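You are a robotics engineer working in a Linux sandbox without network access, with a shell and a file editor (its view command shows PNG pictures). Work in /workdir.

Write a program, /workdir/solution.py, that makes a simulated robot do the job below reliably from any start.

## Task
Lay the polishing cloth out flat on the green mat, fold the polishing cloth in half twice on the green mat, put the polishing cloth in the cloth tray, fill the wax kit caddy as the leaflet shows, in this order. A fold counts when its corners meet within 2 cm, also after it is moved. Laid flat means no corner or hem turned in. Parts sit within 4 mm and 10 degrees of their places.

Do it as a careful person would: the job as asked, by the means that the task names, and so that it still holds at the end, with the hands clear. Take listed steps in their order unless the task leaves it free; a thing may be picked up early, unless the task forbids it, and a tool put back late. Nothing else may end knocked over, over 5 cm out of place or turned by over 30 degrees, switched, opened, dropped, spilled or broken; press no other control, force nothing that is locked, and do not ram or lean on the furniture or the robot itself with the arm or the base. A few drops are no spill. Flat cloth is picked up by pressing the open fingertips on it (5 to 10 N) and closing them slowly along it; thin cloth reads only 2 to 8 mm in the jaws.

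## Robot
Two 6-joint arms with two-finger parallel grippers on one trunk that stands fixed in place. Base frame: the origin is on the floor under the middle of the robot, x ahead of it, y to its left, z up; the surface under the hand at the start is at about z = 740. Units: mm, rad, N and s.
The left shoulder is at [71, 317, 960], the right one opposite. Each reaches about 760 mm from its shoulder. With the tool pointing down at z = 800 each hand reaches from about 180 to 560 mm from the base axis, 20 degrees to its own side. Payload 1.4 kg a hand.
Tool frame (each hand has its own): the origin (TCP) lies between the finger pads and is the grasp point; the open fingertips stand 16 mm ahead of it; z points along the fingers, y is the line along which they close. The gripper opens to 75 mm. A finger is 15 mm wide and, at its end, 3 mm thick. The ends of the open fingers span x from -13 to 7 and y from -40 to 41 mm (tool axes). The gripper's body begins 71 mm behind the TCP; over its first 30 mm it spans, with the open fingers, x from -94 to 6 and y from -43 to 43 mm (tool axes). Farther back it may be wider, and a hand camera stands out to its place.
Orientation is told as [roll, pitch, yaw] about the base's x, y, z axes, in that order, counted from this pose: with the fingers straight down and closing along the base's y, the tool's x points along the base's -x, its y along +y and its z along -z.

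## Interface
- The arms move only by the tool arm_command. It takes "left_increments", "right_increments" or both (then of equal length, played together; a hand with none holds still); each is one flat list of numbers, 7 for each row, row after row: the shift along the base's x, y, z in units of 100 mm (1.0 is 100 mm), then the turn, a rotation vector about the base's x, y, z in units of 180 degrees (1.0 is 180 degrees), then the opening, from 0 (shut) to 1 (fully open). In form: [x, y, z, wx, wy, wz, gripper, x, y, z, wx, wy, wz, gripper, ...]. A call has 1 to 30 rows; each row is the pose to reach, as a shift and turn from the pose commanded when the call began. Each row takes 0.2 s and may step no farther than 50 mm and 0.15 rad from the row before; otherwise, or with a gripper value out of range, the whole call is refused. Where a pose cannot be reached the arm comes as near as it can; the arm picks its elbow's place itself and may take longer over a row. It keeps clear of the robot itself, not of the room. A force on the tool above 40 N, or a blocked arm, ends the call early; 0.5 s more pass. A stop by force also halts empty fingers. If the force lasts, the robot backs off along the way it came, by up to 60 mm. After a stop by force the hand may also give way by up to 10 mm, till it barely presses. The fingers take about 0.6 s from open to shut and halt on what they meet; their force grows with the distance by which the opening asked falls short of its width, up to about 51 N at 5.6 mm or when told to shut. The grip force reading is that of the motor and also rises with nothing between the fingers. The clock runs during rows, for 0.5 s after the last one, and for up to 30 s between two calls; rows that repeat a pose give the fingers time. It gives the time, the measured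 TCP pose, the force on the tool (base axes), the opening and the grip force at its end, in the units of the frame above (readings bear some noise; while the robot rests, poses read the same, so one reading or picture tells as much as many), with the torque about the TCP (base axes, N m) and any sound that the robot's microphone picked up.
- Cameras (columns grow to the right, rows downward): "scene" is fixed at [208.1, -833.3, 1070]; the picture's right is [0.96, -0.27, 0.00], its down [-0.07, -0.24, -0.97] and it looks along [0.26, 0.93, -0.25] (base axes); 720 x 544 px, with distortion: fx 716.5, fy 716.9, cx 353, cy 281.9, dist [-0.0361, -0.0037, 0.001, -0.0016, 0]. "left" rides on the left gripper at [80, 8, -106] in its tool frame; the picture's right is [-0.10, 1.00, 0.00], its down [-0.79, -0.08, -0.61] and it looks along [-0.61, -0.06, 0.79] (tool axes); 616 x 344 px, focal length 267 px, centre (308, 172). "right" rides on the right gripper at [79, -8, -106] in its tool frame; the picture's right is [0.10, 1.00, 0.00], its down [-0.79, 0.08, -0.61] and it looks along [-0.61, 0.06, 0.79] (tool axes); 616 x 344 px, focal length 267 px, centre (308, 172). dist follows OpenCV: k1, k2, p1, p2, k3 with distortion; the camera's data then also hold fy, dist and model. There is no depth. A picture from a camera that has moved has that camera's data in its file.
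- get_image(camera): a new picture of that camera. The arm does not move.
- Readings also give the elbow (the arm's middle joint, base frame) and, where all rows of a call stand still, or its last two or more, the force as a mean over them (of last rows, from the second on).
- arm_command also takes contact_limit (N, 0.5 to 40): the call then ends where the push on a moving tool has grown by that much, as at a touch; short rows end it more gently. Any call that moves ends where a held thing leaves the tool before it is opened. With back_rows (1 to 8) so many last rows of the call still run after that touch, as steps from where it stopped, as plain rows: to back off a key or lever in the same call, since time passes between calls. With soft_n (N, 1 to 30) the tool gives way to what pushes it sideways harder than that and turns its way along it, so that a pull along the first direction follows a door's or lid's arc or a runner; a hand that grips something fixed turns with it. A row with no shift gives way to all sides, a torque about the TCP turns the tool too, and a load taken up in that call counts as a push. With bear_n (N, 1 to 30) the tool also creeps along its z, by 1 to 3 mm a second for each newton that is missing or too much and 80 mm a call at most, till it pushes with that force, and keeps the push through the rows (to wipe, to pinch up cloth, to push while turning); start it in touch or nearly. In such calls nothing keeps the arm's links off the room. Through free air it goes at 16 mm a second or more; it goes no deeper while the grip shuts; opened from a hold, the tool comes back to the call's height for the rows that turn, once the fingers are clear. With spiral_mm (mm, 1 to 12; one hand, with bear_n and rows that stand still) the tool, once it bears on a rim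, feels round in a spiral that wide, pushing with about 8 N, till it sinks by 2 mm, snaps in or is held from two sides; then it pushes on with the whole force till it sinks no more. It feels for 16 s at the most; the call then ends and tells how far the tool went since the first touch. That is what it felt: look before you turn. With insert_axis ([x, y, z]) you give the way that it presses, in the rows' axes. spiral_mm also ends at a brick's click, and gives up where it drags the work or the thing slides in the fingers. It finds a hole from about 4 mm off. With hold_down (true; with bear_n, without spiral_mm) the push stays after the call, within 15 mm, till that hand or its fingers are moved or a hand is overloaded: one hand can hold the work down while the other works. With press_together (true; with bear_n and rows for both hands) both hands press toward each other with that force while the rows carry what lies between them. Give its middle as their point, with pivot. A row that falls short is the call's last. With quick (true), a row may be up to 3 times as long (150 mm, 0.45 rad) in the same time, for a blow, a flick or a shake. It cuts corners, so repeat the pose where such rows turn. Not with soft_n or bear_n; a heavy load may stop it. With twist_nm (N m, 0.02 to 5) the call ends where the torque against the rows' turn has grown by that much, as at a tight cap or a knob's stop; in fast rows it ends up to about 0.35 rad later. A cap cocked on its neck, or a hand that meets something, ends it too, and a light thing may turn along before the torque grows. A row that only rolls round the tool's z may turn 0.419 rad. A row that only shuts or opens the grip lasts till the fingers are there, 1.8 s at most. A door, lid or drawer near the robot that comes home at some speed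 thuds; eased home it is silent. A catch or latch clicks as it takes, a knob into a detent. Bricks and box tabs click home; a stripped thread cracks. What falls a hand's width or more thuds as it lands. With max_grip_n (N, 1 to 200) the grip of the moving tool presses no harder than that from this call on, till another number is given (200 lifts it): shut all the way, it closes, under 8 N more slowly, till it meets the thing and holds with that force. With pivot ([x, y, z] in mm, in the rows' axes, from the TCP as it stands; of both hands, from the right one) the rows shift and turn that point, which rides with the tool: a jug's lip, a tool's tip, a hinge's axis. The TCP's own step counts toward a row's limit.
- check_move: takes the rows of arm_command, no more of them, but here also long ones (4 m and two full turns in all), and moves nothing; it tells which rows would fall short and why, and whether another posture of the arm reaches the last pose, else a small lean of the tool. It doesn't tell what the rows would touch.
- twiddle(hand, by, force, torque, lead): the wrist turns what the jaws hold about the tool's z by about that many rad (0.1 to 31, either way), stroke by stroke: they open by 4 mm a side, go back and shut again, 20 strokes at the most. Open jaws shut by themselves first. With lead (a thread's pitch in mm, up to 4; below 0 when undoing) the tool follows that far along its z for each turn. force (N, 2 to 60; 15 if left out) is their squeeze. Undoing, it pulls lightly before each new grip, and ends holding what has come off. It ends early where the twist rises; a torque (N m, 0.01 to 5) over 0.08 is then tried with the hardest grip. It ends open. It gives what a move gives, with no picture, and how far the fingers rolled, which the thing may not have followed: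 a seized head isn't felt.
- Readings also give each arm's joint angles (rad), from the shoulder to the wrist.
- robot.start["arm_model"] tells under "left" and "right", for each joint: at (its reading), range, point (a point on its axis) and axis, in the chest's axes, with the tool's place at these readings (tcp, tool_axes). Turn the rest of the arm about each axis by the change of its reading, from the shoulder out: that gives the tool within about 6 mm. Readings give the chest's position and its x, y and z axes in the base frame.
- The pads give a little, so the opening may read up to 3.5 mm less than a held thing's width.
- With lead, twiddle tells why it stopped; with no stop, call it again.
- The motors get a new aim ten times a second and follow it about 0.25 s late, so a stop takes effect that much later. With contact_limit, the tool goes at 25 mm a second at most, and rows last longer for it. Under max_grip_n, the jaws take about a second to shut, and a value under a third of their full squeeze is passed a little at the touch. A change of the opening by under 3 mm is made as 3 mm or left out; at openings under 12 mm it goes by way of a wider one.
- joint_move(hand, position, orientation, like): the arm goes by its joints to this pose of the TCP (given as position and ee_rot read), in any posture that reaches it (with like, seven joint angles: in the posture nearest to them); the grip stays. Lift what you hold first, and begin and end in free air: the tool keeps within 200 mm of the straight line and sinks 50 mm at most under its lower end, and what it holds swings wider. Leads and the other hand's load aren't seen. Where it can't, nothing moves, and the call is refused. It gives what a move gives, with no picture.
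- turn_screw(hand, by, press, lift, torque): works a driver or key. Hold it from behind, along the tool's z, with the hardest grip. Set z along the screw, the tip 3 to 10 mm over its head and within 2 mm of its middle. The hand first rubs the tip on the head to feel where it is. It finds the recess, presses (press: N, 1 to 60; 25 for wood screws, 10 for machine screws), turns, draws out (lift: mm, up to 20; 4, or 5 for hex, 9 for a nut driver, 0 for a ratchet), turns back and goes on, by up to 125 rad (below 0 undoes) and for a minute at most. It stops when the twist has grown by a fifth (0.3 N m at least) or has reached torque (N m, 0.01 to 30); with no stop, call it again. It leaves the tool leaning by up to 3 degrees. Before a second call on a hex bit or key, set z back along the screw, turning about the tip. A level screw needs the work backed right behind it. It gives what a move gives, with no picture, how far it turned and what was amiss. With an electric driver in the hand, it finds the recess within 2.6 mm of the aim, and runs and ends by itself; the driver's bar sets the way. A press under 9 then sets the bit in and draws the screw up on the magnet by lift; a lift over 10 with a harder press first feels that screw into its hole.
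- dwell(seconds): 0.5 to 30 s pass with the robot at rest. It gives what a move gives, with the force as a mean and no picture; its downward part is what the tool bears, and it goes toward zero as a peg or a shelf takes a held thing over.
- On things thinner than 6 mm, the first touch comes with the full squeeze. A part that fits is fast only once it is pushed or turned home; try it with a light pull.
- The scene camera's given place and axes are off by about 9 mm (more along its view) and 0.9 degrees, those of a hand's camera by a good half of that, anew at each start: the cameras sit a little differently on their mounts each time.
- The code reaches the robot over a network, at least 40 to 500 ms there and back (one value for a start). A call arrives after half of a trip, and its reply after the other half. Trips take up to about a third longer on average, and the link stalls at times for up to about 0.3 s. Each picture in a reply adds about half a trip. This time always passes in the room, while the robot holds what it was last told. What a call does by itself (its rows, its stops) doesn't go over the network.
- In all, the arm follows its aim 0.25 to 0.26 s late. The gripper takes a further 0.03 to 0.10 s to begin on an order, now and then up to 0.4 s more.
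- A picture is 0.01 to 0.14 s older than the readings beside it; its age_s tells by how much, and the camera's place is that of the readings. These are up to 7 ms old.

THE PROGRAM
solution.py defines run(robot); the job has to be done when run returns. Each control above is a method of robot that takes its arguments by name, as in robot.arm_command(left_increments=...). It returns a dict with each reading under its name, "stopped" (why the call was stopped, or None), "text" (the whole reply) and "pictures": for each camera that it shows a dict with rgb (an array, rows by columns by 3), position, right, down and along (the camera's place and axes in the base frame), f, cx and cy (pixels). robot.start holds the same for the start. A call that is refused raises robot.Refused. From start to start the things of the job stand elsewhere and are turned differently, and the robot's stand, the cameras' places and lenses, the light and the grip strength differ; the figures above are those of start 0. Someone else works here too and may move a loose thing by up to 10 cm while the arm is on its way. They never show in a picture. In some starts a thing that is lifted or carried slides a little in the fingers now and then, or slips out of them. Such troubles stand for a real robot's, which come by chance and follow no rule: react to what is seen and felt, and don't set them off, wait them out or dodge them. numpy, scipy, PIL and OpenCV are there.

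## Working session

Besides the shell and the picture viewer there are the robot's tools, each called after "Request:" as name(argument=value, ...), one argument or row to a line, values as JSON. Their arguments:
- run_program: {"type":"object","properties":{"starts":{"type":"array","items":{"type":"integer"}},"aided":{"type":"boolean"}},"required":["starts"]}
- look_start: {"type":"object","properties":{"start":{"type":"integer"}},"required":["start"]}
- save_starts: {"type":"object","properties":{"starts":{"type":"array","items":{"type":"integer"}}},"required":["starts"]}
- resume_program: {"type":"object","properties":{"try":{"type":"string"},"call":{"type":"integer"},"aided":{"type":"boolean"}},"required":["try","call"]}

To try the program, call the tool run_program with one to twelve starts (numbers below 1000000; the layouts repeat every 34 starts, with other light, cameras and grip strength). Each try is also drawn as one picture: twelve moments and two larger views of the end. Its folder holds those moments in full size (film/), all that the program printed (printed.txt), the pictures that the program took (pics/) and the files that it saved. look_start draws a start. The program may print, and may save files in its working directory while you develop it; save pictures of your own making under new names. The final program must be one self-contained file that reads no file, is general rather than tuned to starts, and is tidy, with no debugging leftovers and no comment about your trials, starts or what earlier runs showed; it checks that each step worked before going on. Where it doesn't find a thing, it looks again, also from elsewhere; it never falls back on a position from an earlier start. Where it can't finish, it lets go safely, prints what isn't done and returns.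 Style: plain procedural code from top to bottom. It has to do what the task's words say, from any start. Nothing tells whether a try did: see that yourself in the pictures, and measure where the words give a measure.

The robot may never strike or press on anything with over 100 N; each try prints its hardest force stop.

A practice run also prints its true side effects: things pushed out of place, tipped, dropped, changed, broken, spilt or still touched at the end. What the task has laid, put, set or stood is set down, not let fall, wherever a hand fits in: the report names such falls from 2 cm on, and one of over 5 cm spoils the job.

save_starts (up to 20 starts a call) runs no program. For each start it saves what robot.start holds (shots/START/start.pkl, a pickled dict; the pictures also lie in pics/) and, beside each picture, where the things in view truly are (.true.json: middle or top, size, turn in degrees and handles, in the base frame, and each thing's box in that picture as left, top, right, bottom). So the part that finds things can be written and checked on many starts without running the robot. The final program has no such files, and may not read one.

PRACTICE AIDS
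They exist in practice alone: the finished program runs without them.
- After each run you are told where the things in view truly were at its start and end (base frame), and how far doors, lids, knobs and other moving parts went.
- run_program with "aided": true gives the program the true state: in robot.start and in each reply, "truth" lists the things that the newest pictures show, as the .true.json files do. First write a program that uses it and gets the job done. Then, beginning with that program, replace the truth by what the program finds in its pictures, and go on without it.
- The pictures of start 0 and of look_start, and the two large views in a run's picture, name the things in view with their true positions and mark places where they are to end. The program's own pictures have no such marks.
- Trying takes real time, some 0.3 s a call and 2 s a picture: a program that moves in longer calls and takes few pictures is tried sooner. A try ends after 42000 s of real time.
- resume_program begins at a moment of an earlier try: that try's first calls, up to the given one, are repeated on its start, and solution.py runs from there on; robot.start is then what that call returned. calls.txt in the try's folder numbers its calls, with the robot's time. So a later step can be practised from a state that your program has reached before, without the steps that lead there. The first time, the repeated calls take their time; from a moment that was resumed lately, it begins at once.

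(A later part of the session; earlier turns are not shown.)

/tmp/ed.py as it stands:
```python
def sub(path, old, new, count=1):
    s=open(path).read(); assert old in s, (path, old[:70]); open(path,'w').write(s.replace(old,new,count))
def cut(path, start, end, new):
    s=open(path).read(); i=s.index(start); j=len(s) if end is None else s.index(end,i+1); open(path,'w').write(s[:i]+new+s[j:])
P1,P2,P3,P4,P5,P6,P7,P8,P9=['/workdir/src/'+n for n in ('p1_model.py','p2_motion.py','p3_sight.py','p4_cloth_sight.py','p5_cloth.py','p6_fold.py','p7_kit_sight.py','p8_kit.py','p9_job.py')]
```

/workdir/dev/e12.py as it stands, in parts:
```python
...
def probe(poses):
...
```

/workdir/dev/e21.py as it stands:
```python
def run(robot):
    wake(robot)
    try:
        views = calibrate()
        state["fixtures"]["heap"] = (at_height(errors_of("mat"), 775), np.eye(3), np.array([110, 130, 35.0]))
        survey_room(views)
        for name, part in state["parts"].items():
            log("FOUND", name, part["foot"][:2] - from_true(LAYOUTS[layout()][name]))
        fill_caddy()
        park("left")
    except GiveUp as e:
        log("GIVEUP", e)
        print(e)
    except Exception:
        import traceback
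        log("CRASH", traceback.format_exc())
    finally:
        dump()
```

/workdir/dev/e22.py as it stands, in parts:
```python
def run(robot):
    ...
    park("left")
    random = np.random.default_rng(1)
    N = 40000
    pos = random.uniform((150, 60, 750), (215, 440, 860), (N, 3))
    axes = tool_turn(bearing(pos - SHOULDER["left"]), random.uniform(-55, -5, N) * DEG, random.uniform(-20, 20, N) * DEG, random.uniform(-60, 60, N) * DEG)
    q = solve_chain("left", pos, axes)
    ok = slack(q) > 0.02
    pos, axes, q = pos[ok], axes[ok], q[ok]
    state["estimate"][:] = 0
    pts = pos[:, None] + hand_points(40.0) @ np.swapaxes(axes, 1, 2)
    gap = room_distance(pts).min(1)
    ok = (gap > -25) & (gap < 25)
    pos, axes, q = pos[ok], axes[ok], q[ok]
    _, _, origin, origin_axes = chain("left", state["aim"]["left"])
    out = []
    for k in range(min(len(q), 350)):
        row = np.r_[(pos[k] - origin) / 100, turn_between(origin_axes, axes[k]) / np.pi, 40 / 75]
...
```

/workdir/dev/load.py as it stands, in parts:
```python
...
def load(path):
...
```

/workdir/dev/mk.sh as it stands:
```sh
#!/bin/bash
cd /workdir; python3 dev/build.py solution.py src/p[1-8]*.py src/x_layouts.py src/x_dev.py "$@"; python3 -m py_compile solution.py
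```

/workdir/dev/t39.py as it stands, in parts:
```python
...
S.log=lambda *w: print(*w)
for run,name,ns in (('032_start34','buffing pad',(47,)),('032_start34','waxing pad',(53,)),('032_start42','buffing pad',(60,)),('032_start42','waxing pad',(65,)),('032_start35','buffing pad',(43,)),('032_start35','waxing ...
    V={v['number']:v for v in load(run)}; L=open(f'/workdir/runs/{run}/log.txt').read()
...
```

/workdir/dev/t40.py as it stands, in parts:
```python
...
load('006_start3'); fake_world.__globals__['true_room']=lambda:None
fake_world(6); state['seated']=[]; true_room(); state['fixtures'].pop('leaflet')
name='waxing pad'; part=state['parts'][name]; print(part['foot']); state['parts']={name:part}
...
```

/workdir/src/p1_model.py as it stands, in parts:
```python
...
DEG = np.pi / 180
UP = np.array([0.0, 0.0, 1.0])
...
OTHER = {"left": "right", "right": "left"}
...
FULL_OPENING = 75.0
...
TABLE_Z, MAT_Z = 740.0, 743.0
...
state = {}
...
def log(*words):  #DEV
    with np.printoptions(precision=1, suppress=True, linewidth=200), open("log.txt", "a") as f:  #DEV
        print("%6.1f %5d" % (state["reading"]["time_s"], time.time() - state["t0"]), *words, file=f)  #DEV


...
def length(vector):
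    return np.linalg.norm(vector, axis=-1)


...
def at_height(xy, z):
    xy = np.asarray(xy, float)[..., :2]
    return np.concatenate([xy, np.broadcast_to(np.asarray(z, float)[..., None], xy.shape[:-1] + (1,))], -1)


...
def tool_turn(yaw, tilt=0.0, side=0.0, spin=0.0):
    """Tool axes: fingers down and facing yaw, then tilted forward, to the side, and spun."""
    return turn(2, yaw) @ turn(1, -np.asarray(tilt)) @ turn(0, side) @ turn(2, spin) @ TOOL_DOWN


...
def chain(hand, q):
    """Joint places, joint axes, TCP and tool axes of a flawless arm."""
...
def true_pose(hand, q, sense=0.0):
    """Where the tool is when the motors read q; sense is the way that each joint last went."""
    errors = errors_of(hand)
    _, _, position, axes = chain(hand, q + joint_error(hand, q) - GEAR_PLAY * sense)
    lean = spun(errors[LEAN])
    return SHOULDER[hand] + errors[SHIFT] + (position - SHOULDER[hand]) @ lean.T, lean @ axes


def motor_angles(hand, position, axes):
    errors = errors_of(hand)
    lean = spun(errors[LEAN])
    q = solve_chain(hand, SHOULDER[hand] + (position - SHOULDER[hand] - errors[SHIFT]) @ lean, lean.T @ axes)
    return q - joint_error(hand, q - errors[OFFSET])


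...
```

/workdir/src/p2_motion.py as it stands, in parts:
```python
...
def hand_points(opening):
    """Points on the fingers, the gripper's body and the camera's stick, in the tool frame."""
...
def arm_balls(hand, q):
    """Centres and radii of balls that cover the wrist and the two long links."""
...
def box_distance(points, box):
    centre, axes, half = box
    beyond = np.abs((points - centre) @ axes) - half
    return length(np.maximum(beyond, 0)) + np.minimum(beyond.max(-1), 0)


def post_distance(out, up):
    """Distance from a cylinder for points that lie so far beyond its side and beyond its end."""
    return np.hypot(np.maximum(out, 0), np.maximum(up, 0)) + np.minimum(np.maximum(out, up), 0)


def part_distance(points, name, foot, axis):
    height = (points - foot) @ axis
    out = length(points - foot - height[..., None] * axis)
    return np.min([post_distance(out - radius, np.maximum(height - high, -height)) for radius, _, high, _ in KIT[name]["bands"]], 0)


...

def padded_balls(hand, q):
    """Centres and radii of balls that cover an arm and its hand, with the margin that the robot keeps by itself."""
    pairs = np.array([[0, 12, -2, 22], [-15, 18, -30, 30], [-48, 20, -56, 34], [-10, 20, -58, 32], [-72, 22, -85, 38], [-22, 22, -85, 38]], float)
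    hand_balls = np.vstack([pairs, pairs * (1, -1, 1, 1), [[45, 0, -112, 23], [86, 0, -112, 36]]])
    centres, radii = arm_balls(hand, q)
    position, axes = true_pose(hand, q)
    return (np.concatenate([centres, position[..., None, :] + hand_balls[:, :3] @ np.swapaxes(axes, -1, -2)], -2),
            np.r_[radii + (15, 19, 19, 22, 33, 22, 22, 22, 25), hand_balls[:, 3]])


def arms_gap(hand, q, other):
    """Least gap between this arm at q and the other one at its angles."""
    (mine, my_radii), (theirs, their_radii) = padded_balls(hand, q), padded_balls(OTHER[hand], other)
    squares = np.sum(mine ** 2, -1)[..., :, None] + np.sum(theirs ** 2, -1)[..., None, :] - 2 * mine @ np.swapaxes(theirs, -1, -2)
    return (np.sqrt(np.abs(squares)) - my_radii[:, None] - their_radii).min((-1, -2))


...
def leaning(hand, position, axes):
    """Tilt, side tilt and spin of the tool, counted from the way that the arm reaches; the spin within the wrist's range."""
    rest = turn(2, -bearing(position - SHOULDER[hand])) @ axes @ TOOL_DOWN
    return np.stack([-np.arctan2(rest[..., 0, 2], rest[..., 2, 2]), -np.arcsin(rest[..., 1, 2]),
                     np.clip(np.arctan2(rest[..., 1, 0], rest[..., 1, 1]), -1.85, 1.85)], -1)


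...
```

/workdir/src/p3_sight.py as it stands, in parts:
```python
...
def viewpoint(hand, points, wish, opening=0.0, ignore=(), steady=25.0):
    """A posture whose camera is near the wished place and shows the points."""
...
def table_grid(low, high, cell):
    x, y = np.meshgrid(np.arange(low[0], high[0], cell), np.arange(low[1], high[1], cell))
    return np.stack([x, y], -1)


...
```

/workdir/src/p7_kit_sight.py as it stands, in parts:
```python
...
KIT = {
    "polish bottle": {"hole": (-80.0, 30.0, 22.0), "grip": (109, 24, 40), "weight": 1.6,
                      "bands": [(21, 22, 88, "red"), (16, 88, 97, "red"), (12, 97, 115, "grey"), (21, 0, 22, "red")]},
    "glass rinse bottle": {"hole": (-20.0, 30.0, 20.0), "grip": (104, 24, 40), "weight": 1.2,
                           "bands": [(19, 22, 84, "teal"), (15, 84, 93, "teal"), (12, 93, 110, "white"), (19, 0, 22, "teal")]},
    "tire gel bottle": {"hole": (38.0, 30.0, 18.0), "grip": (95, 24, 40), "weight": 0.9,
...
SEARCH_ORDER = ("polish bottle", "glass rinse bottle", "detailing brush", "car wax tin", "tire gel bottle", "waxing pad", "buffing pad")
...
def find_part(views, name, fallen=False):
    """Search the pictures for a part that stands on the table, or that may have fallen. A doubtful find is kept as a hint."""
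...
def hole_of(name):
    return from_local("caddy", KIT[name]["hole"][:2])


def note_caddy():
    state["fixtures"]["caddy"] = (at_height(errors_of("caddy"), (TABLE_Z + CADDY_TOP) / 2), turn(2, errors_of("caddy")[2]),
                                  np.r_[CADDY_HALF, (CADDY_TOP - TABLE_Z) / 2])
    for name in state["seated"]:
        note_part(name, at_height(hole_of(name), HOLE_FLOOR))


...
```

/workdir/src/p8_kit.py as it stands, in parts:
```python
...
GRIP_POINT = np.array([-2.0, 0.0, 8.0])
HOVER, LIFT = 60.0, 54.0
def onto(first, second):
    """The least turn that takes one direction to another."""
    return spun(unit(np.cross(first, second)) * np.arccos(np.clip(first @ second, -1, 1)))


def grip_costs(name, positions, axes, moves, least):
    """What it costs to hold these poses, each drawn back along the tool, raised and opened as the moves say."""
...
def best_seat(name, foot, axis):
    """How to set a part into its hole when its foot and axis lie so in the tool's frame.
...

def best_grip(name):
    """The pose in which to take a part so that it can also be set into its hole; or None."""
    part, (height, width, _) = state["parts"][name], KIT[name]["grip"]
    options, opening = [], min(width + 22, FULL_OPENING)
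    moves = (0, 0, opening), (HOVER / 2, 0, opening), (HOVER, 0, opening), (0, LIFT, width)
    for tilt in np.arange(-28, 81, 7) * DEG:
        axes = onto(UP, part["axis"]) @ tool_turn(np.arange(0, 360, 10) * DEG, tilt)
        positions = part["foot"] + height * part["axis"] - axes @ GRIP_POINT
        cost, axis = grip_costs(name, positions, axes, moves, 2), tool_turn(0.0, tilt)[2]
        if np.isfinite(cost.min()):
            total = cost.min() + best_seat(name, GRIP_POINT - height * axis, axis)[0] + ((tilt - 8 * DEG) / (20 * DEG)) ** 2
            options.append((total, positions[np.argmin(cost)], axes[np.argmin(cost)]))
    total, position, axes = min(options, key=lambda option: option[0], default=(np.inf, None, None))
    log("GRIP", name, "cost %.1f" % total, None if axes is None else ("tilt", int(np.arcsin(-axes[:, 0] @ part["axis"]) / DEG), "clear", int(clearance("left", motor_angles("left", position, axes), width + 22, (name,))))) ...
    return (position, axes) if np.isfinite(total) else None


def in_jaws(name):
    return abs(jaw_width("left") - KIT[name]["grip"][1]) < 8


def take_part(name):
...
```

```bash
cd /workdir/dev; cat > t35.py <<'E'
from load import *
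from scipy.optimize import differential_evolution
load('032_start35'); state['estimate'][:]=0; state['parts']={}; state['fixtures']={}
out=pickle.load(open('/workdir/runs/033_start0/probe.pkl','rb'))+pickle.load(open('/workdir/runs/034_start6/probe.pkl','rb'))
q=np.array([o[0] for o in out]); bad=np.array(['body' in o[1] and 'no clear' in o[1] for o in out]); good=np.array([('every row' in o[1]) for o in out])
new=np.arange(len(q))>=900; print(bad[new].sum(),good[new].sum(),new.sum())
k=bad|good; q=q[k]; bad=bad[k]; new=new[k]
_,_,pos,ax=chain('left',q)
M=hand_points(40.)
pts=pos[:,None]+M@np.swapaxes(ax,1,2)
P=pts[~bad][:,M[:,2]>-65].reshape(-1,3)
print('z\\y ',' '.join('%4d'%y for y in range(40,480,30)))
for z in range(920,730,-20):
    print('%4d'%z,' '.join('%4s'%(int(P[k,0].min()) if (k:=(abs(P[:,1]-y)<15)&(abs(P[:,2]-z)<10)).any() else '-') for y in range(40,480,30)))
k=new&(length(pos[:,:2]-(177,361))<28)&(pos[:,2]<820)
for i in np.nonzero(k)[0]: print(pos[i],leaning('left',pos[i],ax[i])/DEG,bad[i])
E
python3 t35.py 2>&1 | tail -50
```

```text
165 166 350
z\y    40   70  100  130  160  190  220  250  280  310  340  370  400  430  460
 920  156  135  133  133  135  144  125  140  163  139  136  131  128  120  122
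 900  168  171  132  133  135  137  140  173  176  148  175  160  137  133  109
 880  177  179  159  131  134  147  145  161  176  183  179  162  139  132  124
 860  179  180  172  128  129  144  171  148  168  172  171  168  137  131  133
 840  176  180  183  167  175  179  163  172  166  166  177  168  164  130  136
 820  176  173  178  172  171  168  177  174  174  174  181  185  164  133  122
 800  177  173  175  173  168  174  175  172  171  174  174  175  160  127  123
 780  184  177  173  166  179  176  175  178  174  169  168  169  163  132  137
 760  179  182  163  179  173  186  169  164  180  180  174  165  163  134  142
 740  184  176  159  193  172  182  171  166  187  186  181  171  160  131  137
[171.4 359.6 783.4] [-37.7   0.5 -46.9] True
[196.8 377.5 781. ] [-37.5  -9.3 -35.8] False
[182.9 358.3 782.5] [-45.2 -18.2  16.1] True
[189.4 366.3 819.3] [-53.4 -19.1  45.9] True
[194.9 376.6 789.3] [-12.2   1.2  43.8] True
[170.7 340.6 790.6] [-44.8  11.6  -1.3] True
[191.8 364.6 794.1] [-14.4  13.8  47.3] True
[201.2 374.6 781.9] [-32.1  17.3  -4.4] False
[186.2 352.1 781.5] [-11.8   6.5 -19. ] False
[170.4 379.4 801.5] [ -8.9 -17.8 -52.4] True
[198.7 356.8 751.9] [-38.9  -0.8  28.6] False
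[198.  376.9 777.2] [-52.3 -10.8 -43.5] False
```

```bash
cd /workdir; grep -n "room_distance" src/p*.py | cut -c1-170; cat src/p5_cloth.py
```

```text
src/p2_motion.py:41:def room_distance(points, ignore=()):
src/p2_motion.py:62:    gap = np.minimum(room_distance(points, ignore).min(-1), (room_distance(centres[..., :8, :], ignore) - radii[:8]).min(-1))
src/p2_motion.py:258:            gap = np.minimum(gap, np.minimum(room_distance(points, ignore), points[..., 2] - TABLE_Z).min(-1))
src/p8_kit.py:148:    gap = np.fmin(clearance("left", q, KIT[name]["grip"][1], (name,)), room_distance(load, (name, "caddy")).min(1))
src/p8_kit.py:232:    spots = spots[room_distance(spots + 20 * UP, (name,)) > 45]
# ---------------------------------------------------------------- pinching and laying the cloth

def pinch_options(hand, points, closing, changes, later=(), opening=RIDGE_OPENING, alone=False):
    """Ways to gather a ridge round a point, with the jaws closing along a bearing or changed from it; the best first.

    later lists where the hand is to go with the cloth and by how much it is to turn it till then.
    """
    index, flip, tilt = combinations(np.arange(len(changes)), [0, np.pi], np.arange(-40, 43, 4) * DEG)
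    change, point = changes[index], np.broadcast_to(points, (len(changes), 2))[index]
    yaw = closing + change + flip - np.pi / 2
    axes = tool_turn(yaw, tilt)
    places = at_height(point, MAT_Z + 2.5) - apply(axes, np.c_[5.5 * np.clip(tilt * 20, -1, 1), 0 * tilt, 0 * tilt + TIP_AHEAD])
    q = np.array([motor_angles(hand, places + rise * UP, axes) for rise in (0, 45)])
    cost = 0.7 * np.abs(tilt) + np.abs(change) * (opening > 0) + 0.15 * np.abs(q[0, :, 5])
    for xy, turning in later:
        cost += 1.5 / len(later) * np.maximum(np.abs(wrapped(yaw + turning - bearing(xy - SHOULDER[hand][:2]))) - 1.75, 0)
    usable = np.nonzero((slack(q).min(0) > 0.01) & (slack(q[0] + yielding(hand, q[0], -PINCH_PUSH * UP)) > -0.02))[0]
    gap = np.zeros(0)
    if len(usable):
        gap = clearance(hand, q[:, usable], opening + 8, ("arm",)).min(0)
        if OTHER[hand] in state["holding"] and not alone:
            gap = np.minimum(gap, arms_gap(hand, q[:, usable], state["goal"][OTHER[hand]]).min(0))
    cost[usable] += np.maximum(25 - gap, 0) / 25
    return [{"cost": cost[k], "point": point[k], "place": places[k], "axes": axes[k], "opening": opening, "yaw": yaw[k], "tilt": tilt[k],
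             "change": change[k],  #DEV
             "q": q[0, k], "fingers": point[k] + np.outer([-opening / 2, opening / 2], heading(closing + change[k]))}
            for k in sorted(usable[gap > 6], key=lambda k: cost[k])]


def leeway(degrees):
    return np.arange(-degrees, degrees + 1, 7.5) * DEG


def best_pair(options, count=40):
    """The best pinches for both hands that leave a gap between the arms, and their cost; or None."""
    left, right = (options[hand][:count] for hand in HANDS)
    if not left or not right:
        return None
    gap = arms_gap("left", np.array([plan["q"] for plan in left])[:, None], np.array([plan["q"] for plan in right]))
    cost = np.add.outer([plan["cost"] for plan in left], [plan["cost"] for plan in right]) + np.maximum(25 - gap, 0) / 25
    i, j = np.unravel_index(np.argmin(np.where(gap > 3, cost, np.inf)), cost.shape)
    return {"cost": cost[i, j], "plans": {"left": left[i], "right": right[j]}} if gap[i, j] > 3 else None


def hover(hand, plan):
    return travel(hand, motor_angles(hand, plan["place"] + 40 * UP, plan["axes"]), plan["opening"])


def rows_over(hand, place, axes):
    """Rows to just above a place; fingertips that press first rise straight up, so as not to drag the cloth."""
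    start, first = state["goal"][hand], np.zeros((0, 6))
    if state["push"][hand].any():
        position, held = goal_pose(hand)
        first = motor_angles(hand, position + np.outer([0, 7, 13], UP), held)
        start = first[-1]
    return np.vstack([first, line_rows(hand, start, place + 12 * UP, axes, 16)])


def press(plans, push, within=9.0):
    """Set the fingertips down on the cloth, and once more if they come to stand too far from their places."""
    for hand in sorted(plans, key=lambda name: name != near_hand()):
        plan = state["holding"][hand] = plans[hand]
        if length(goal_pose(hand)[0] - plan["place"]) > 45 and not hover(hand, plan):
            return False
    aims = {hand: plan["place"] for hand, plan in plans.items()}
    for _ in range(2):
        for _ in range(2):
            play({hand: rows_over(hand, aim, plans[hand]["axes"]) for hand, aim in aims.items()})
            astray = [hand for hand in aims if length(tool_pose(hand)[0] - goal_pose(hand)[0]) > 8]
            if not astray:
                break
            log("ASTRAY", astray)  #DEV
            for hand in astray:
                command_afresh(hand)
        settle(aims, 1.5, 2)
        play({hand: motor_angles(hand, *straight(goal_pose(hand), (aim, plans[hand]["axes"]), 2)) for hand, aim in aims.items()},
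             rest=2, push=push * np.array([0, 0.2, 0.6, 1]))
        misses = {hand: at_height(tool_pose(hand)[0] - plans[hand]["place"], 0) for hand in aims}
        aims = {hand: aims[hand] - 0.6 * miss for hand, miss in misses.items() if length(miss) > within}
        if not aims:
            break
    for hand in plans:  #DEV
        look(hand)["tag"] = "pinch"  #DEV
    return True


def gather(plans, push):
    """Close the pressing fingers slowly along the cloth, with a plan's shift if it has one. Gives the hands' last poses."""
    poses = {hand: (goal_pose(hand)[0] + plan.get("shift", 0), plan["axes"]) for hand, plan in plans.items()}
    for _ in range(3):
        counts = {hand: max(int(jaw_width(hand) / 3.9), 1) for hand in plans}
        if play({hand: motor_angles(hand, *straight(goal_pose(hand), poses[hand], count)) for hand, count in counts.items()},
                {hand: np.linspace(jaw_width(hand), 0, count + 1)[1:] for hand, count in counts.items()},
                rest=3, push=push * (1 + 0.05 * (-1) ** np.arange(max(counts.values()) + 3))):
            break
    return poses


def pinch(plans, lift=25.0, within=9.0, push=PINCH_PUSH):
    return press(plans, push, within) and pick_up(plans, lift, push)


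def pick_up(plans, lift, push=PINCH_PUSH):
    """Gather a ridge between the pressing fingers and lift it a little. Tells whether every hand holds cloth."""
    play({hand: motor_angles(hand, place + np.outer([0, 0.4, 1], lift * UP), axes) for hand, (place, axes) in gather(plans, push).items()})
    for hand in list(plans) * state.get("detail", 0):  #DEV
        look(hand)["tag"] = "lifted"  #DEV
    log("PINCHED", [(hand, jaw_width(hand), int(plan["change"] / DEG), int(plan["yaw"] / DEG), int(plan["tilt"] / DEG)) for hand, plan in plans.items()])  #DEV
    return holds()


def slide_pressing(shifts, push, opening=None):
    """Slide the pressing fingertips along the mat, making up for what friction holds them back; they may open meanwhile."""
    poses = {hand: goal_pose(hand) for hand in shifts}
    aims = {hand: poses[hand][0] + at_height(shift, 0) for hand, shift in shifts.items()}
    ends, count = dict(aims), 7 if opening else int(max(length(shift) for shift in shifts.values()) / 9) + 2
    grips = opening and {hand: np.linspace(0, opening, count + 1)[1:] for hand in shifts}
    for _ in range(2):
        rows = {hand: motor_angles(hand, *straight(goal_pose(hand), (aim, poses[hand][1]), count)) for hand, aim in aims.items()}
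        if min(slack(q).min() for q in rows.values()) < 0 or not play(rows, grips, 0, push, {hand: 0.4 * unit(shift) for hand, shift in shifts.items()}):
            break
        short = {hand: (end - tool_pose(hand)[0])[:2] for hand, end in ends.items()}
        aims, count = {hand: aim + at_height(np.clip(short[hand], -10, 10), 0) for hand, aim in aims.items()}, 2
        if opening or max(map(length, short.values())) < 4:
            break
    for hand in shifts:  #DEV
        look(hand)["tag"] = "slid"  #DEV


def ease_off():
    play({hand: read_angles(hand) for hand in state["holding"]}, rest=1, push=0.3 * BRUSH_PUSH)


def holds():
    return all(jaw_width(hand) > 0.6 for hand in state["holding"])


def let_go(hands=HANDS, opening=40.0, ignore=()):
    """Open those of the hands that hold the cloth and draw them up."""
    hands = [hand for hand in hands if hand in state["holding"]]
    if not hands:
        return
    if any(state["grip"][hand] < opening for hand in hands):
        play({}, {hand: opening * np.array([0.3, 0.6, 1]) for hand in hands})
    for hand in hands * state.get("detail", 0):  #DEV
        look(hand)["tag"] = "opened"  #DEV
    carry({hand: [goal_pose(hand)[0] + 75 * UP] for hand in hands}, 20, ignore=ignore)
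    for hand in hands:
        del state["holding"][hand]


def mat_way(angle):
    return heading(errors_of("mat")[2] + angle)


def laying_stops(ends, axes, way, hang, drag, finish=((45, 30), (9, 26), (0, 5))):
    """The hands' points for laying a hanging cloth down along a way, shifted along it where reach demands.

    The lower hem touches down while gliding, so that it trails and does not roll under.
    """
    stops, shifts = [], []
    for behind, height in ((hang + drag, hang + 35), (hang + drag, hang + 10), (hang + drag / 2, hang - 13),
                           (hang / 2 + drag / 2, hang / 2 + 10), *finish):
        points = {hand: at_height(end - behind * way, MAT_Z + TIP_AHEAD + height) for hand, end in ends.items()}
        beyond = np.maximum(to_local("mat", np.array(list(points.values()))).max(0) - MAT_HALF - 5, 0)
        points = {hand: point - turn(2, errors_of("mat")[2]) @ at_height(beyond, 0) for hand, point in points.items()}
        shifts.append(within_reach(points, axes, way) or 0.0)
        stops.append({hand: point + shifts[-1] * at_height(way, 0) for hand, point in points.items()})
    log("shifts", shifts)  #DEV
    return stops


def lift_and_lay(stops, axes):
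    """Lift the pinched cloth till it hangs free and lay it down through the stops. Tells whether it is still held."""
    top = stops[0]
    rise = {hand: at_height(0.6 * goal_pose(hand)[0] + 0.4 * top[hand], 0.3 * goal_pose(hand)[0][2] + 0.7 * top[hand][2]) for hand in top}
    carry({hand: [rise[hand], top[hand]] for hand in top}, 30, axes)
    state.get("detail", 0) and cloth_truth("hanging")  #DEV
    laid = carry({hand: [stop[hand] for stop in stops[1:]] for hand in top}, 22, axes)
    cloth_truth("held")  #DEV
    for hand in list(top) * state.get("detail", 0):  #DEV
        look(hand)["tag"] = "held"  #DEV
    return laid and holds()


def brush(points, shifts):
    """Press the shut fingers of both hands on points of the cloth and slide them. Tells whether that was in reach."""
    options = {}
    for hand in HANDS:
        plans = pinch_options(hand, points[hand], 0.0, leeway(90)[::2], opening=0.0)
        if not plans:
            return False
        beyond = at_height(shifts[hand] + 5 * unit(shifts[hand]), 0)
        ends = motor_angles(hand, np.array([plan["place"] for plan in plans]) + beyond, np.array([plan["axes"] for plan in plans]))
        gaps = clearance(hand, ends, 8.0, ("arm",))
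        options[hand] = sorted((dict(plan, cost=plan["cost"] + 2 * abs(plan["tilt"]) + max(25 - gap, 0) / 25) for plan, end, gap in zip(plans, ends, gaps)
                                if slack(end) > 0.01 and gap > 10 and abs(plan["tilt"]) < 30 * DEG), key=lambda plan: plan["cost"])
    pair = best_pair(options)
    if pair is None:
        return False
    log("ACT brush", [to_local("mat", point) for point in points.values()], shifts, [(int(plan["yaw"] / DEG), int(plan["tilt"] / DEG)) for plan in pair["plans"].values()])  #DEV
    if press(pair["plans"], BRUSH_PUSH, 5.0):
        slide_pressing(shifts, BRUSH_PUSH)
        ease_off()
    let_go(opening=0.0)
    return True


# ---------------------------------------------------------------- spreading the cloth

def flaw(tip):
    """How unlike a true corner of the cloth a tip looks."""
    return max(0, tip["angle"] - 95 * DEG) / (12 * DEG) + max(0, 85 * DEG - tip["angle"]) / (30 * DEG) + min(tip["crooked"], 5) / 4


def later_turns(course, toward):
    return [(xy, facing - toward[name]) for name, (xy, facing) in course.items()]


def tail_options(hand, tip, course, deeper):
    """Ridges that lead into a gathered tip of the cloth.

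    course tells, for each coming lay, where the hand is to go and to which bearing the cloth is to stretch from it.
    """
    toward = {"tail": bearing(-tip["out"])}
    return [dict(plan, toward=toward) for plan in pinch_options(hand, tip["xy"] - (TIP_INSET + deeper) * tip["out"],
                                                                toward["tail"] + np.pi / 2, leeway(90), later_turns(course, toward))]


def corner_options(hand, tip, guide, course, deeper):
    """Ridges along the long hem, which leaves the corner more nearly along guide, with both fingertips just inside."""
    hem, edge = tip["sides"][np.argsort(-tip["sides"] @ guide)]
    inward = unit([edge - (edge @ hem) * hem, hem - (edge @ hem) * edge])
    closing, changes = bearing(inward[0]), leeway(90)
    toward = {"hem": bearing(hem), "diagonal": bearing(2 * hem + edge)}
    depths = (FLAP + deeper, EDGE + deeper) + RIDGE_OPENING / 2 * np.abs(heading(closing + changes) @ inward.T)
    plans = pinch_options(hand, tip["xy"] + depths @ np.linalg.inv(inward).T, closing, changes, later_turns(course, toward))
    return [dict(plan, toward=toward, lost=np.max((plan["fingers"] - tip["xy"]) @ np.array([hem, edge]).T, 0)) for plan in plans]


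def take_tip(hand, tips, options):
    """Pinch the first of the tips that is in reach; after a miss look again and go further inside. Tells whether that worked."""
    for deeper in (0.0, 5.0, 10.0):
        for tip in tips:
            plans = options(tip, deeper)
            if plans:
                break
        else:
            return False
        log("ACT take", hand, to_local("mat", tip["xy"]))  #DEV
        if pinch({hand: plans[0]}):
            return True
        let_go([hand])
        if not holds():
            return False
        tips = sorted(survey(hand, tip["xy"], 90, 300)[1], key=lambda other: 15 * flaw(other) + length(other["xy"] - tip["xy"]))
    return False


def course_of(name, middle, way, span):
    """For each hand its end of a span that lies across a way, and the bearing from there to the other hand."""
    line = across(way) * np.sign(way @ mat_way(0))
    return {hand: {name: (middle + sign * span / 2 * line, bearing(-sign * line))} for hand, sign in zip(HANDS, (1, -1))}


def lay(courses, way, hang, drag, **finish):
    """Hang the cloth from the hands, turn it as their courses tell, and lay it down along a way."""
    ends, axes = {}, {}
    for hand, course in courses.items():
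        grip = state["holding"][hand]
        (ends[hand], turning), = later_turns(course, grip["toward"])
        axes[hand] = tool_turn(grip["yaw"] + turning)
    log("LAY", [to_local("mat", end) for end in ends.values()])  #DEV
    return lift_and_lay(laying_stops(ends, axes, way, hang, drag, **finish), axes)


def near_x(least):
    """The mat's x nearest to the robot at which a hand can still pinch."""
    return max(least, 265 - errors_of("mat")[0])


def triangle_place(depth):
    """Where the middle of the fold is to lie, and the way to lay it, so that both hands reach peaks that deep behind it."""
    y = errors_of("mat")[1]
    way = mat_way(np.sign(y) * np.interp(abs(y), (50, 250), (0, 25 * DEG)))
    return from_local("mat", (near_x(-135), -np.sign(y) * np.interp(abs(y), (50, 250), (0, 85)))) + depth * way, way


def draw_out(outline, tips):
    """Drag the cloth by one tip after the other, till it hangs by a corner and trails the opposite one; take that too.

    Gives the length between the two hands, or None.
    """
    near = near_hand()
    far, side = OTHER[near], 1 if near == "left" else -1
    tail = from_local("mat", (near_x(-115), -side * np.interp(side * errors_of("mat")[1], (0, 150), (135, 165))))
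    way = unit(from_local("mat", (110, side * 195)) - tail)
    end = tail + 425 * way
    course = {"tail": (end, bearing(-way))}
    tips = sorted(tips, key=lambda tip: 40 * flaw(tip) - length(tip["xy"] - outline.mean(0)))
    for least in (420, 385, 385, 385):
        park(far)
        if not (take_tip(near, tips, lambda tip, deeper: tail_options(near, tip, course, deeper)) and lay({near: course}, way, 425, 45)):
            return None
        held = tool_pose(near)[0][:2]
        tips = sorted(survey(far, tail + 60 * way, 150, 320)[1], key=lambda tip: 10 * flaw(tip) - length(tip["xy"] - held))
        log("TAIL", [int(length(tip["xy"] - held)) for tip in tips])  #DEV
        if tips and length(tips[0]["xy"] - held) > least:
            later = course_of("tail", *triangle_place(230), 410)[far]
            taken = take_tip(far, tips[:1], lambda tip, deeper: tail_options(far, tip, later, deeper))
            return min(length(state["holding"][far]["point"] - held) + 20, DIAGONAL - 2 * TIP_INSET + 6) if taken else None
        let_go()
    return None


def peaks_among(tips, middle, way):
    """The tips that can be the free corners of a cloth folded along a diagonal, the best first."""
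    peaks = [tip for tip in tips if (middle - tip["xy"]) @ way > 85 and abs((tip["xy"] - middle) @ across(way)) < 170]
    return sorted(peaks, key=lambda tip: 20 * flaw(tip) + (tip["xy"] - middle) @ way)


def take_peaks(middle, way, courses):
    """Take both free corners of the folded triangle, the upper one first. Gives the hand that has that one, or None."""
    spot = middle - 200 * way
    park(OTHER[near_hand()])
    outline, tips, views = survey(near_hand(), spot, 160, 300)
    peaks = sorted(peaks_among(tips, middle, way)[:2], key=lambda tip: -tip["xy"] @ across(way))
    guides = {"left": -across(way), "right": across(way)}
    if len(peaks) == 2:
        traces = [hem_trace(views, outline, tip, guides[hand]) for hand, tip in zip(HANDS, peaks)]
        log("TRACES", np.array(traces) * 1000)  #DEV
        upper = "right" if traces[1] > max(1.2 * traces[0], 0.08) else "left"
        peaks = [peaks[HANDS.index(upper)]]
    elif peaks:
        upper = "left" if (peaks[0]["xy"] - middle) @ across(way) > 0 else "right"
    else:
        return None
    lower = OTHER[upper]
    park(lower)
    if not take_tip(upper, peaks, lambda tip, deeper: corner_options(upper, tip, guides[upper], {"diagonal": courses[upper]["diagonal"]}, deeper)):
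        return None
    grip = state["holding"][upper]
    depth = (middle - grip["point"]) @ way
    over = [at_height(grip["point"] + share * depth * way - aside * guides[upper], MAT_Z + rise * depth)
            for share, rise, aside in ((0.25, 0.62, 0), (0.7, 0.97, 8), (1.25, 1.0, 15))]
    carry({upper: over}, 25, {upper: tool_turn(grip["yaw"] + 0.5 * wrapped(courses[upper]["diagonal"][1] - grip["toward"]["diagonal"]))})
    peaks = peaks_among(survey(lower, spot + 25 * way - 42 * guides[lower], 135, 300)[1], middle, way)
    return upper if take_tip(lower, peaks, lambda tip, deeper: corner_options(lower, tip, guides[lower], courses[lower], deeper)) else None


def nearest_hem():
    """The mat's x nearest to the robot at which the flat cloth may begin."""
    return max(225 - errors_of("mat")[0], 3 - MAT_HALF[0])


def hem_courses(span=LONG - 20):
    x = np.clip(nearest_hem(), -155, -130) + 79
    return course_of("hem", from_local("mat", (x, np.clip(-errors_of("mat")[1] / 10, -12, 12))), -mat_way(0), span)


def lay_by_hem():
    """Lay the cloth toward the robot by the ends of a long hem, of which a flap hangs beyond the fingers.

    The hands back up as they come down, so that the flap falls outward. Then the fingers press and open,
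    which undoes the ridge, and draw the hem and the cloth taut.
    """
    span, way = LONG + 4 - sum(grip["lost"][0] for grip in state["holding"].values()), -mat_way(0)
    state["detail"] = 1  #DEV
    if not lay(hem_courses(span), way, SHORT - 61, 70, finish=((0, 42), (4, 26), (26, 3))):
        return False
    poses = {hand: goal_pose(hand) for hand in HANDS}
    tips = {hand: place[2] + TIP_AHEAD * axes[2, 2] - MAT_Z - 2.5 for hand, (place, axes) in poses.items()}
    play({hand: motor_angles(hand, place - tips[hand] * UP, axes) for hand, (place, axes) in poses.items()}, rest=2, push=BRUSH_PUSH * np.array([0.2, 0.6, 1]))
    outward = {"left": -across(way), "right": across(way)}
    slide_pressing({hand: 22 * way + 2 * outward[hand] for hand in HANDS}, BRUSH_PUSH, 44.0)
    slide_pressing({hand: 48 * way + 12 * outward[hand] for hand in HANDS}, BRUSH_PUSH)
    ease_off()
    return True


def open_up(outline, tips):
    """Find the corners of a crumpled cloth, and lay it down by a long hem. Tells whether that worked.

    Dragged by a corner the cloth trails the opposite one. Laid by these two it shows the other two as peaks,
    and laid by those it shows the first two again, now unfolded; one of each pair makes a long hem.
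    """
    span = draw_out(outline, tips)
    middle, way = triangle_place(230)
    if not (span and lay(course_of("tail", middle, way, span), way, 225, 70)):
        return False
    middle = (tool_pose("left")[0] + tool_pose("right")[0])[:2] / 2
    let_go()
    second = triangle_place(215)
    courses = {hand: {**course_of("diagonal", *second, 375)[hand], **hem_courses()[hand]} for hand in HANDS}
    free = take_peaks(middle, way, courses)
    if not free:
        return False
    span = 4 + length((LONG, SHORT) - sum(grip["lost"] for grip in state["holding"].values()))
    if not lay(course_of("diagonal", *second, span), way, 215, 70):
        return False
    middle = (tool_pose("left")[0] + tool_pose("right")[0])[:2] / 2
    guide = across(way) * (1 if free == "right" else -1)
    let_go([free])
    spot = middle - 214 * way - 90 * guide
    peaks = [tip for tip in peaks_among(survey(free, spot + 30 * way, 130, 300)[1], middle, way) if (tip["xy"] - middle) @ guide < 0]
    return take_tip(free, peaks, lambda tip, deeper: corner_options(free, tip, guide, hem_courses()[free], deeper)) and lay_by_hem()


def corners_of(outline):
    """The outline's outermost points: near left, near right, far right and far left."""
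    corners = fit_rectangle(outline)
    ahead = frame_of(outline)[1]
    return np.array([outline[np.argmax(outline @ (x * ahead + y * across(ahead)))] for x, y in ((-1, 1), (-1, -1), (1, -1), (1, 1))])


def lies_flat(outline):
    corners = corners_of(outline)
    sides, diagonals = length(np.roll(corners, -1, 0) - corners), length(corners[:2] - corners[2:])
    log("CORNERS", to_local("mat", corners).round().astype(int).tolist(), "sides", sides.round(), diagonals.round(), "area %.3f" % (area_of(outline) / (LONG * SHORT)))  #DEV
    return (np.all(sides > (LONG - 16, SHORT - 13, LONG - 16, SHORT - 13)) and diagonals.min() > DIAGONAL - 19
            and area_of(outline) > 0.955 * LONG * SHORT and np.all(np.abs(to_local("mat", corners)) < MAT_HALF + 5))


def depth_of(outline):
    """The least depth of a nearly flat cloth from its near to its far hem."""
    middle, ahead = frame_of(outline)
    return min(length(border(outline, point, ahead) - border(outline, point, -ahead)) for point in middle + np.outer([-130, 0, 130], across(ahead)))


def pull_taut(outline):
    """Slide the near corners outward till the cloth is taut and on the mat; where there is no room for that, the far ones.

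    Tells whether that was in reach.
    """
    corners, ahead = corners_of(outline), frame_of(outline)[1]
    local = to_local("mat", corners)
    missing = SHORT - np.minimum((corners[[3, 2]] - corners[:2]) @ ahead, depth_of(outline) + 8)
    room = local[:2, 0] - nearest_hem()
    aside = np.clip(0, -MAT_HALF[1] + 6 - local[:, 1].min(), MAT_HALF[1] - 6 - local[:, 1].max())
    if np.min(room - missing) > -4:
        way, ends, shifts = -1, corners[:2], np.minimum(missing + max(local[2:, 0].max() - MAT_HALF[0] + 8, 14), room + 3)
    else:
        way, ends, shifts = 1, corners[[3, 2]], np.full(2, np.max(missing - room) + 8)
    spread = np.clip((LONG - length(ends[0] - ends[1])) / 2 + 6, 0, 20)
    return brush({hand: point_inside(outline, corner - 11 * way * ahead - 20 * sign * across(ahead), 10) for hand, corner, sign in zip(HANDS, ends, (1, -1))},
                 {hand: way * shift * ahead + (aside + sign * spread) * across(ahead) for hand, shift, sign in zip(HANDS, shifts, (1, -1))})
```

```bash
cd /workdir; python3 - <<'E'
exec(open('/tmp/ed.py').read())
cut(P2,'def room_distance(','def padded_balls','''def trunk_distance(points):
    """Distance from points, as the robot reads them, to the zone round its trunk that it will not enter."""
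    chest = box_distance(points, (np.array([-20.0, 0, 875]), np.eye(3), np.array([150.0, 400, 45])))
    waist = box_distance(points, (np.array([0.0, 0, 760]), np.eye(3), np.array([155.0, 405, 95]))) - 13
    shoulders = post_distance(np.hypot(points[..., 0] - 60, np.abs(points[..., 1]) - 300) - 62, points[..., 2] - 995)
    return np.min([chest, waist, shoulders, length(points[..., :2] - (-40, 0)) - 60], 0)


def room_distance(points, ignore=()):
    """Distance from points to the nearest thing that stands on the table."""
    nearest = np.full(points.shape[:-1], 999.0)
    for name, box in state["fixtures"].items():
        if name not in ignore:
            nearest = np.minimum(nearest, box_distance(points, box))
    for name, part in state["parts"].items():
        if name not in ignore:
            nearest = np.minimum(nearest, part_distance(points, name, part["foot"], part["axis"]))
    return nearest


def clearance(hand, q, opening, ignore=(), other=None):
    """Least gap between an arm at q and the room, the trunk or the other arm; the fingertips may touch the table."""
    model = hand_points(opening)
    points, read = (position[..., None, :] + model @ np.swapaxes(axes, -1, -2) for position, axes in (true_pose(hand, q), chain(hand, q)[2:]))
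    centres, radii = (part[..., :8, :] if part.ndim > 1 else part[:8] for part in arm_balls(hand, q))
    gap = np.min([room_distance(points, ignore).min(-1), trunk_distance(read).min(-1), points[..., model[:, 2] < -30, 2].min(-1) - TABLE_Z,
                  (np.minimum(room_distance(centres, ignore), trunk_distance(centres)) - radii).min(-1)], 0)
    if "arm" not in ignore:
        other = state["goal"][OTHER[hand]] if other is None else other
        gap = np.minimum(gap, arms_gap(hand, q, other))
    return np.nan_to_num(gap, nan=-99.0)


''')
cut(P8,'def best_grip(','def in_jaws','''def best_grip(name):
    """The pose in which to take a part so that it can also be set into its hole; or None."""
    part, (height, width, _) = state["parts"][name], KIT[name]["grip"]
    options, opening = [], min(width + 22, FULL_OPENING)
    moves = (0, 0, opening), (HOVER / 2, 0, opening), (HOVER, 0, opening), (0, LIFT, width)
    for least in (2, -10):
        for tilt in np.arange(-35, 81, 7) * DEG:
            axes = onto(UP, part["axis"]) @ tool_turn(np.arange(0, 360, 10) * DEG, tilt)
            positions = part["foot"] + height * part["axis"] - axes @ GRIP_POINT
            cost, axis = grip_costs(name, positions, axes, moves, least), tool_turn(0.0, tilt)[2]
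            if np.isfinite(cost.min()):
                total = cost.min() + best_seat(name, GRIP_POINT - height * axis, axis)[0] + ((tilt - 8 * DEG) / (20 * DEG)) ** 2
                options.append((total, positions[np.argmin(cost)], axes[np.argmin(cost)]))
        total, position, axes = min(options, key=lambda option: option[0], default=(np.inf, None, None))
        log("GRIP", name, "cost %.1f" % total, None if axes is None else ("tilt", int(np.arcsin(-axes[:, 0] @ part["axis"]) / DEG), "clear", int(clearance("left", motor_angles("left", position, axes), width + 22, (name,)))))  #DEV
        if np.isfinite(total):
            return position, axes
    return None


''')
E
cd dev; ./mk.sh dev/e21.py; python3 t27.py 6 15 16 27 | sed -e 's/ L[0-9]*,[0-9]* z7[34][0-9]//g' | cut -c1-250; cat > t41.py <<'E'
# run the sight code on stored pictures, for crashes and memory
from load import *
import resource
S.log=lambda *w: print(*w) if 'part' in w[0] else None
V={v['number']:v for v in load('032_start45')}
state['seated']=list(KIT)[:3]; state['parts']={}; note_caddy()
t=time.time(); print(find_part([V[k] for k in (41,42,43,44,45)],'detailing brush',True),time.time()-t,hole_of('detailing brush'),state['parts'].get('detailing brush'))
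V={v['number']:v for v in load('032_start42')}; state['seated']=[]; state['parts']={}
for n in SEARCH_ORDER: find_part([V[k] for k in (12,13,14)],n)
state['floor']=960; t=time.time(); print(viewpoint('left',at_height(table_grid((300,200),(600,600),40).reshape(-1,2),740),np.array([400,400,1170.]),75.),time.time()-t)
E
python3 t41.py | cut -c1-220
```

```text
6 pol 0.0 t7 g39/78 | gla 0.0 t7 g25/20 | tir 0.0 t7 g43/20 | det 0.4 t21 g78/22 | car 1.3 t0 g12/12 | buf 0.0 t7 g62/17 | wax 10.8 t-28 g6/13 9s
15 pol 0.0 t7 g81/78 | gla 0.1 t14 g42/24 | tir 0.4 t21 g32/21 | det 1.8 t35 g77/25 | car 1.9 t-7 g18/11 | buf 0.2 t14 g40/15 | wax 1.2 t28 g86/15 9s
16 pol 1.0 t28 g76/76 | gla 0.0 t7 g67/20 | tir 0.2 t7 g19/19 | det 0.4 t21 g78/20 | car 1.4 t14 g24/10 | buf 0.2 t14 g33/15 | wax 0.7 t21 g16/14 8s
27 pol 8.7 t62 g53/43 L11,11 z729 | gla 4.5 t49 g69/25 | tir 2.9 t42 g58/23 | det 7.1 t56 g77/23 | car 6.7 t49 g33/9 | buf 1.9 t35 g56/15 | wax 1.2 t28 g86/15 6s
   part detailing brush [(0.77, [94.0, 500.0], 765, 0.91), (0.72, [95.0, 501.0], 762, 0.94), (0.29, [89.0, 508.0], 767, 0.9)]
True 1.9653387069702148 [502.6 587.1] {'foot': array([497.3, 589.7, 765.6]), 'axis': array([-0.4,  0. ,  0.9])}
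   part polish bottle [(0.66, [-53.0, 274.0], 740, 1.0)]
   part glass rinse bottle [(0.85, [-114.0, 452.0], 740, 1.0), (0.0, [26.0, 118.0], 740, 1.0)]
   part detailing brush [(0.85, [243.0, 132.0], 744, 1.0), (0.85, [242.0, 133.0], 744, 1.0)]
   part car wax tin [(0.73, [-146.0, 303.0], 740, 1.0), (-0.07, [-36.0, 507.0], 740, 1.0)]
   part tire gel bottle [(0.67, [-36.0, 522.0], 740, 1.0), (0.0, [-152.0, 290.0], 740, 1.0), (0.0, [-135.0, 307.0], 740, 1.0)]
   part waxing pad [(0.69, [137.0, 260.0], 740, 1.0)]
   part buffing pad [(0.89, [-146.0, 519.0], 740, 1.0)]
[-0.2  0.3  1.4  1.4  0.6 -1.3] 0.0854635238647461
```

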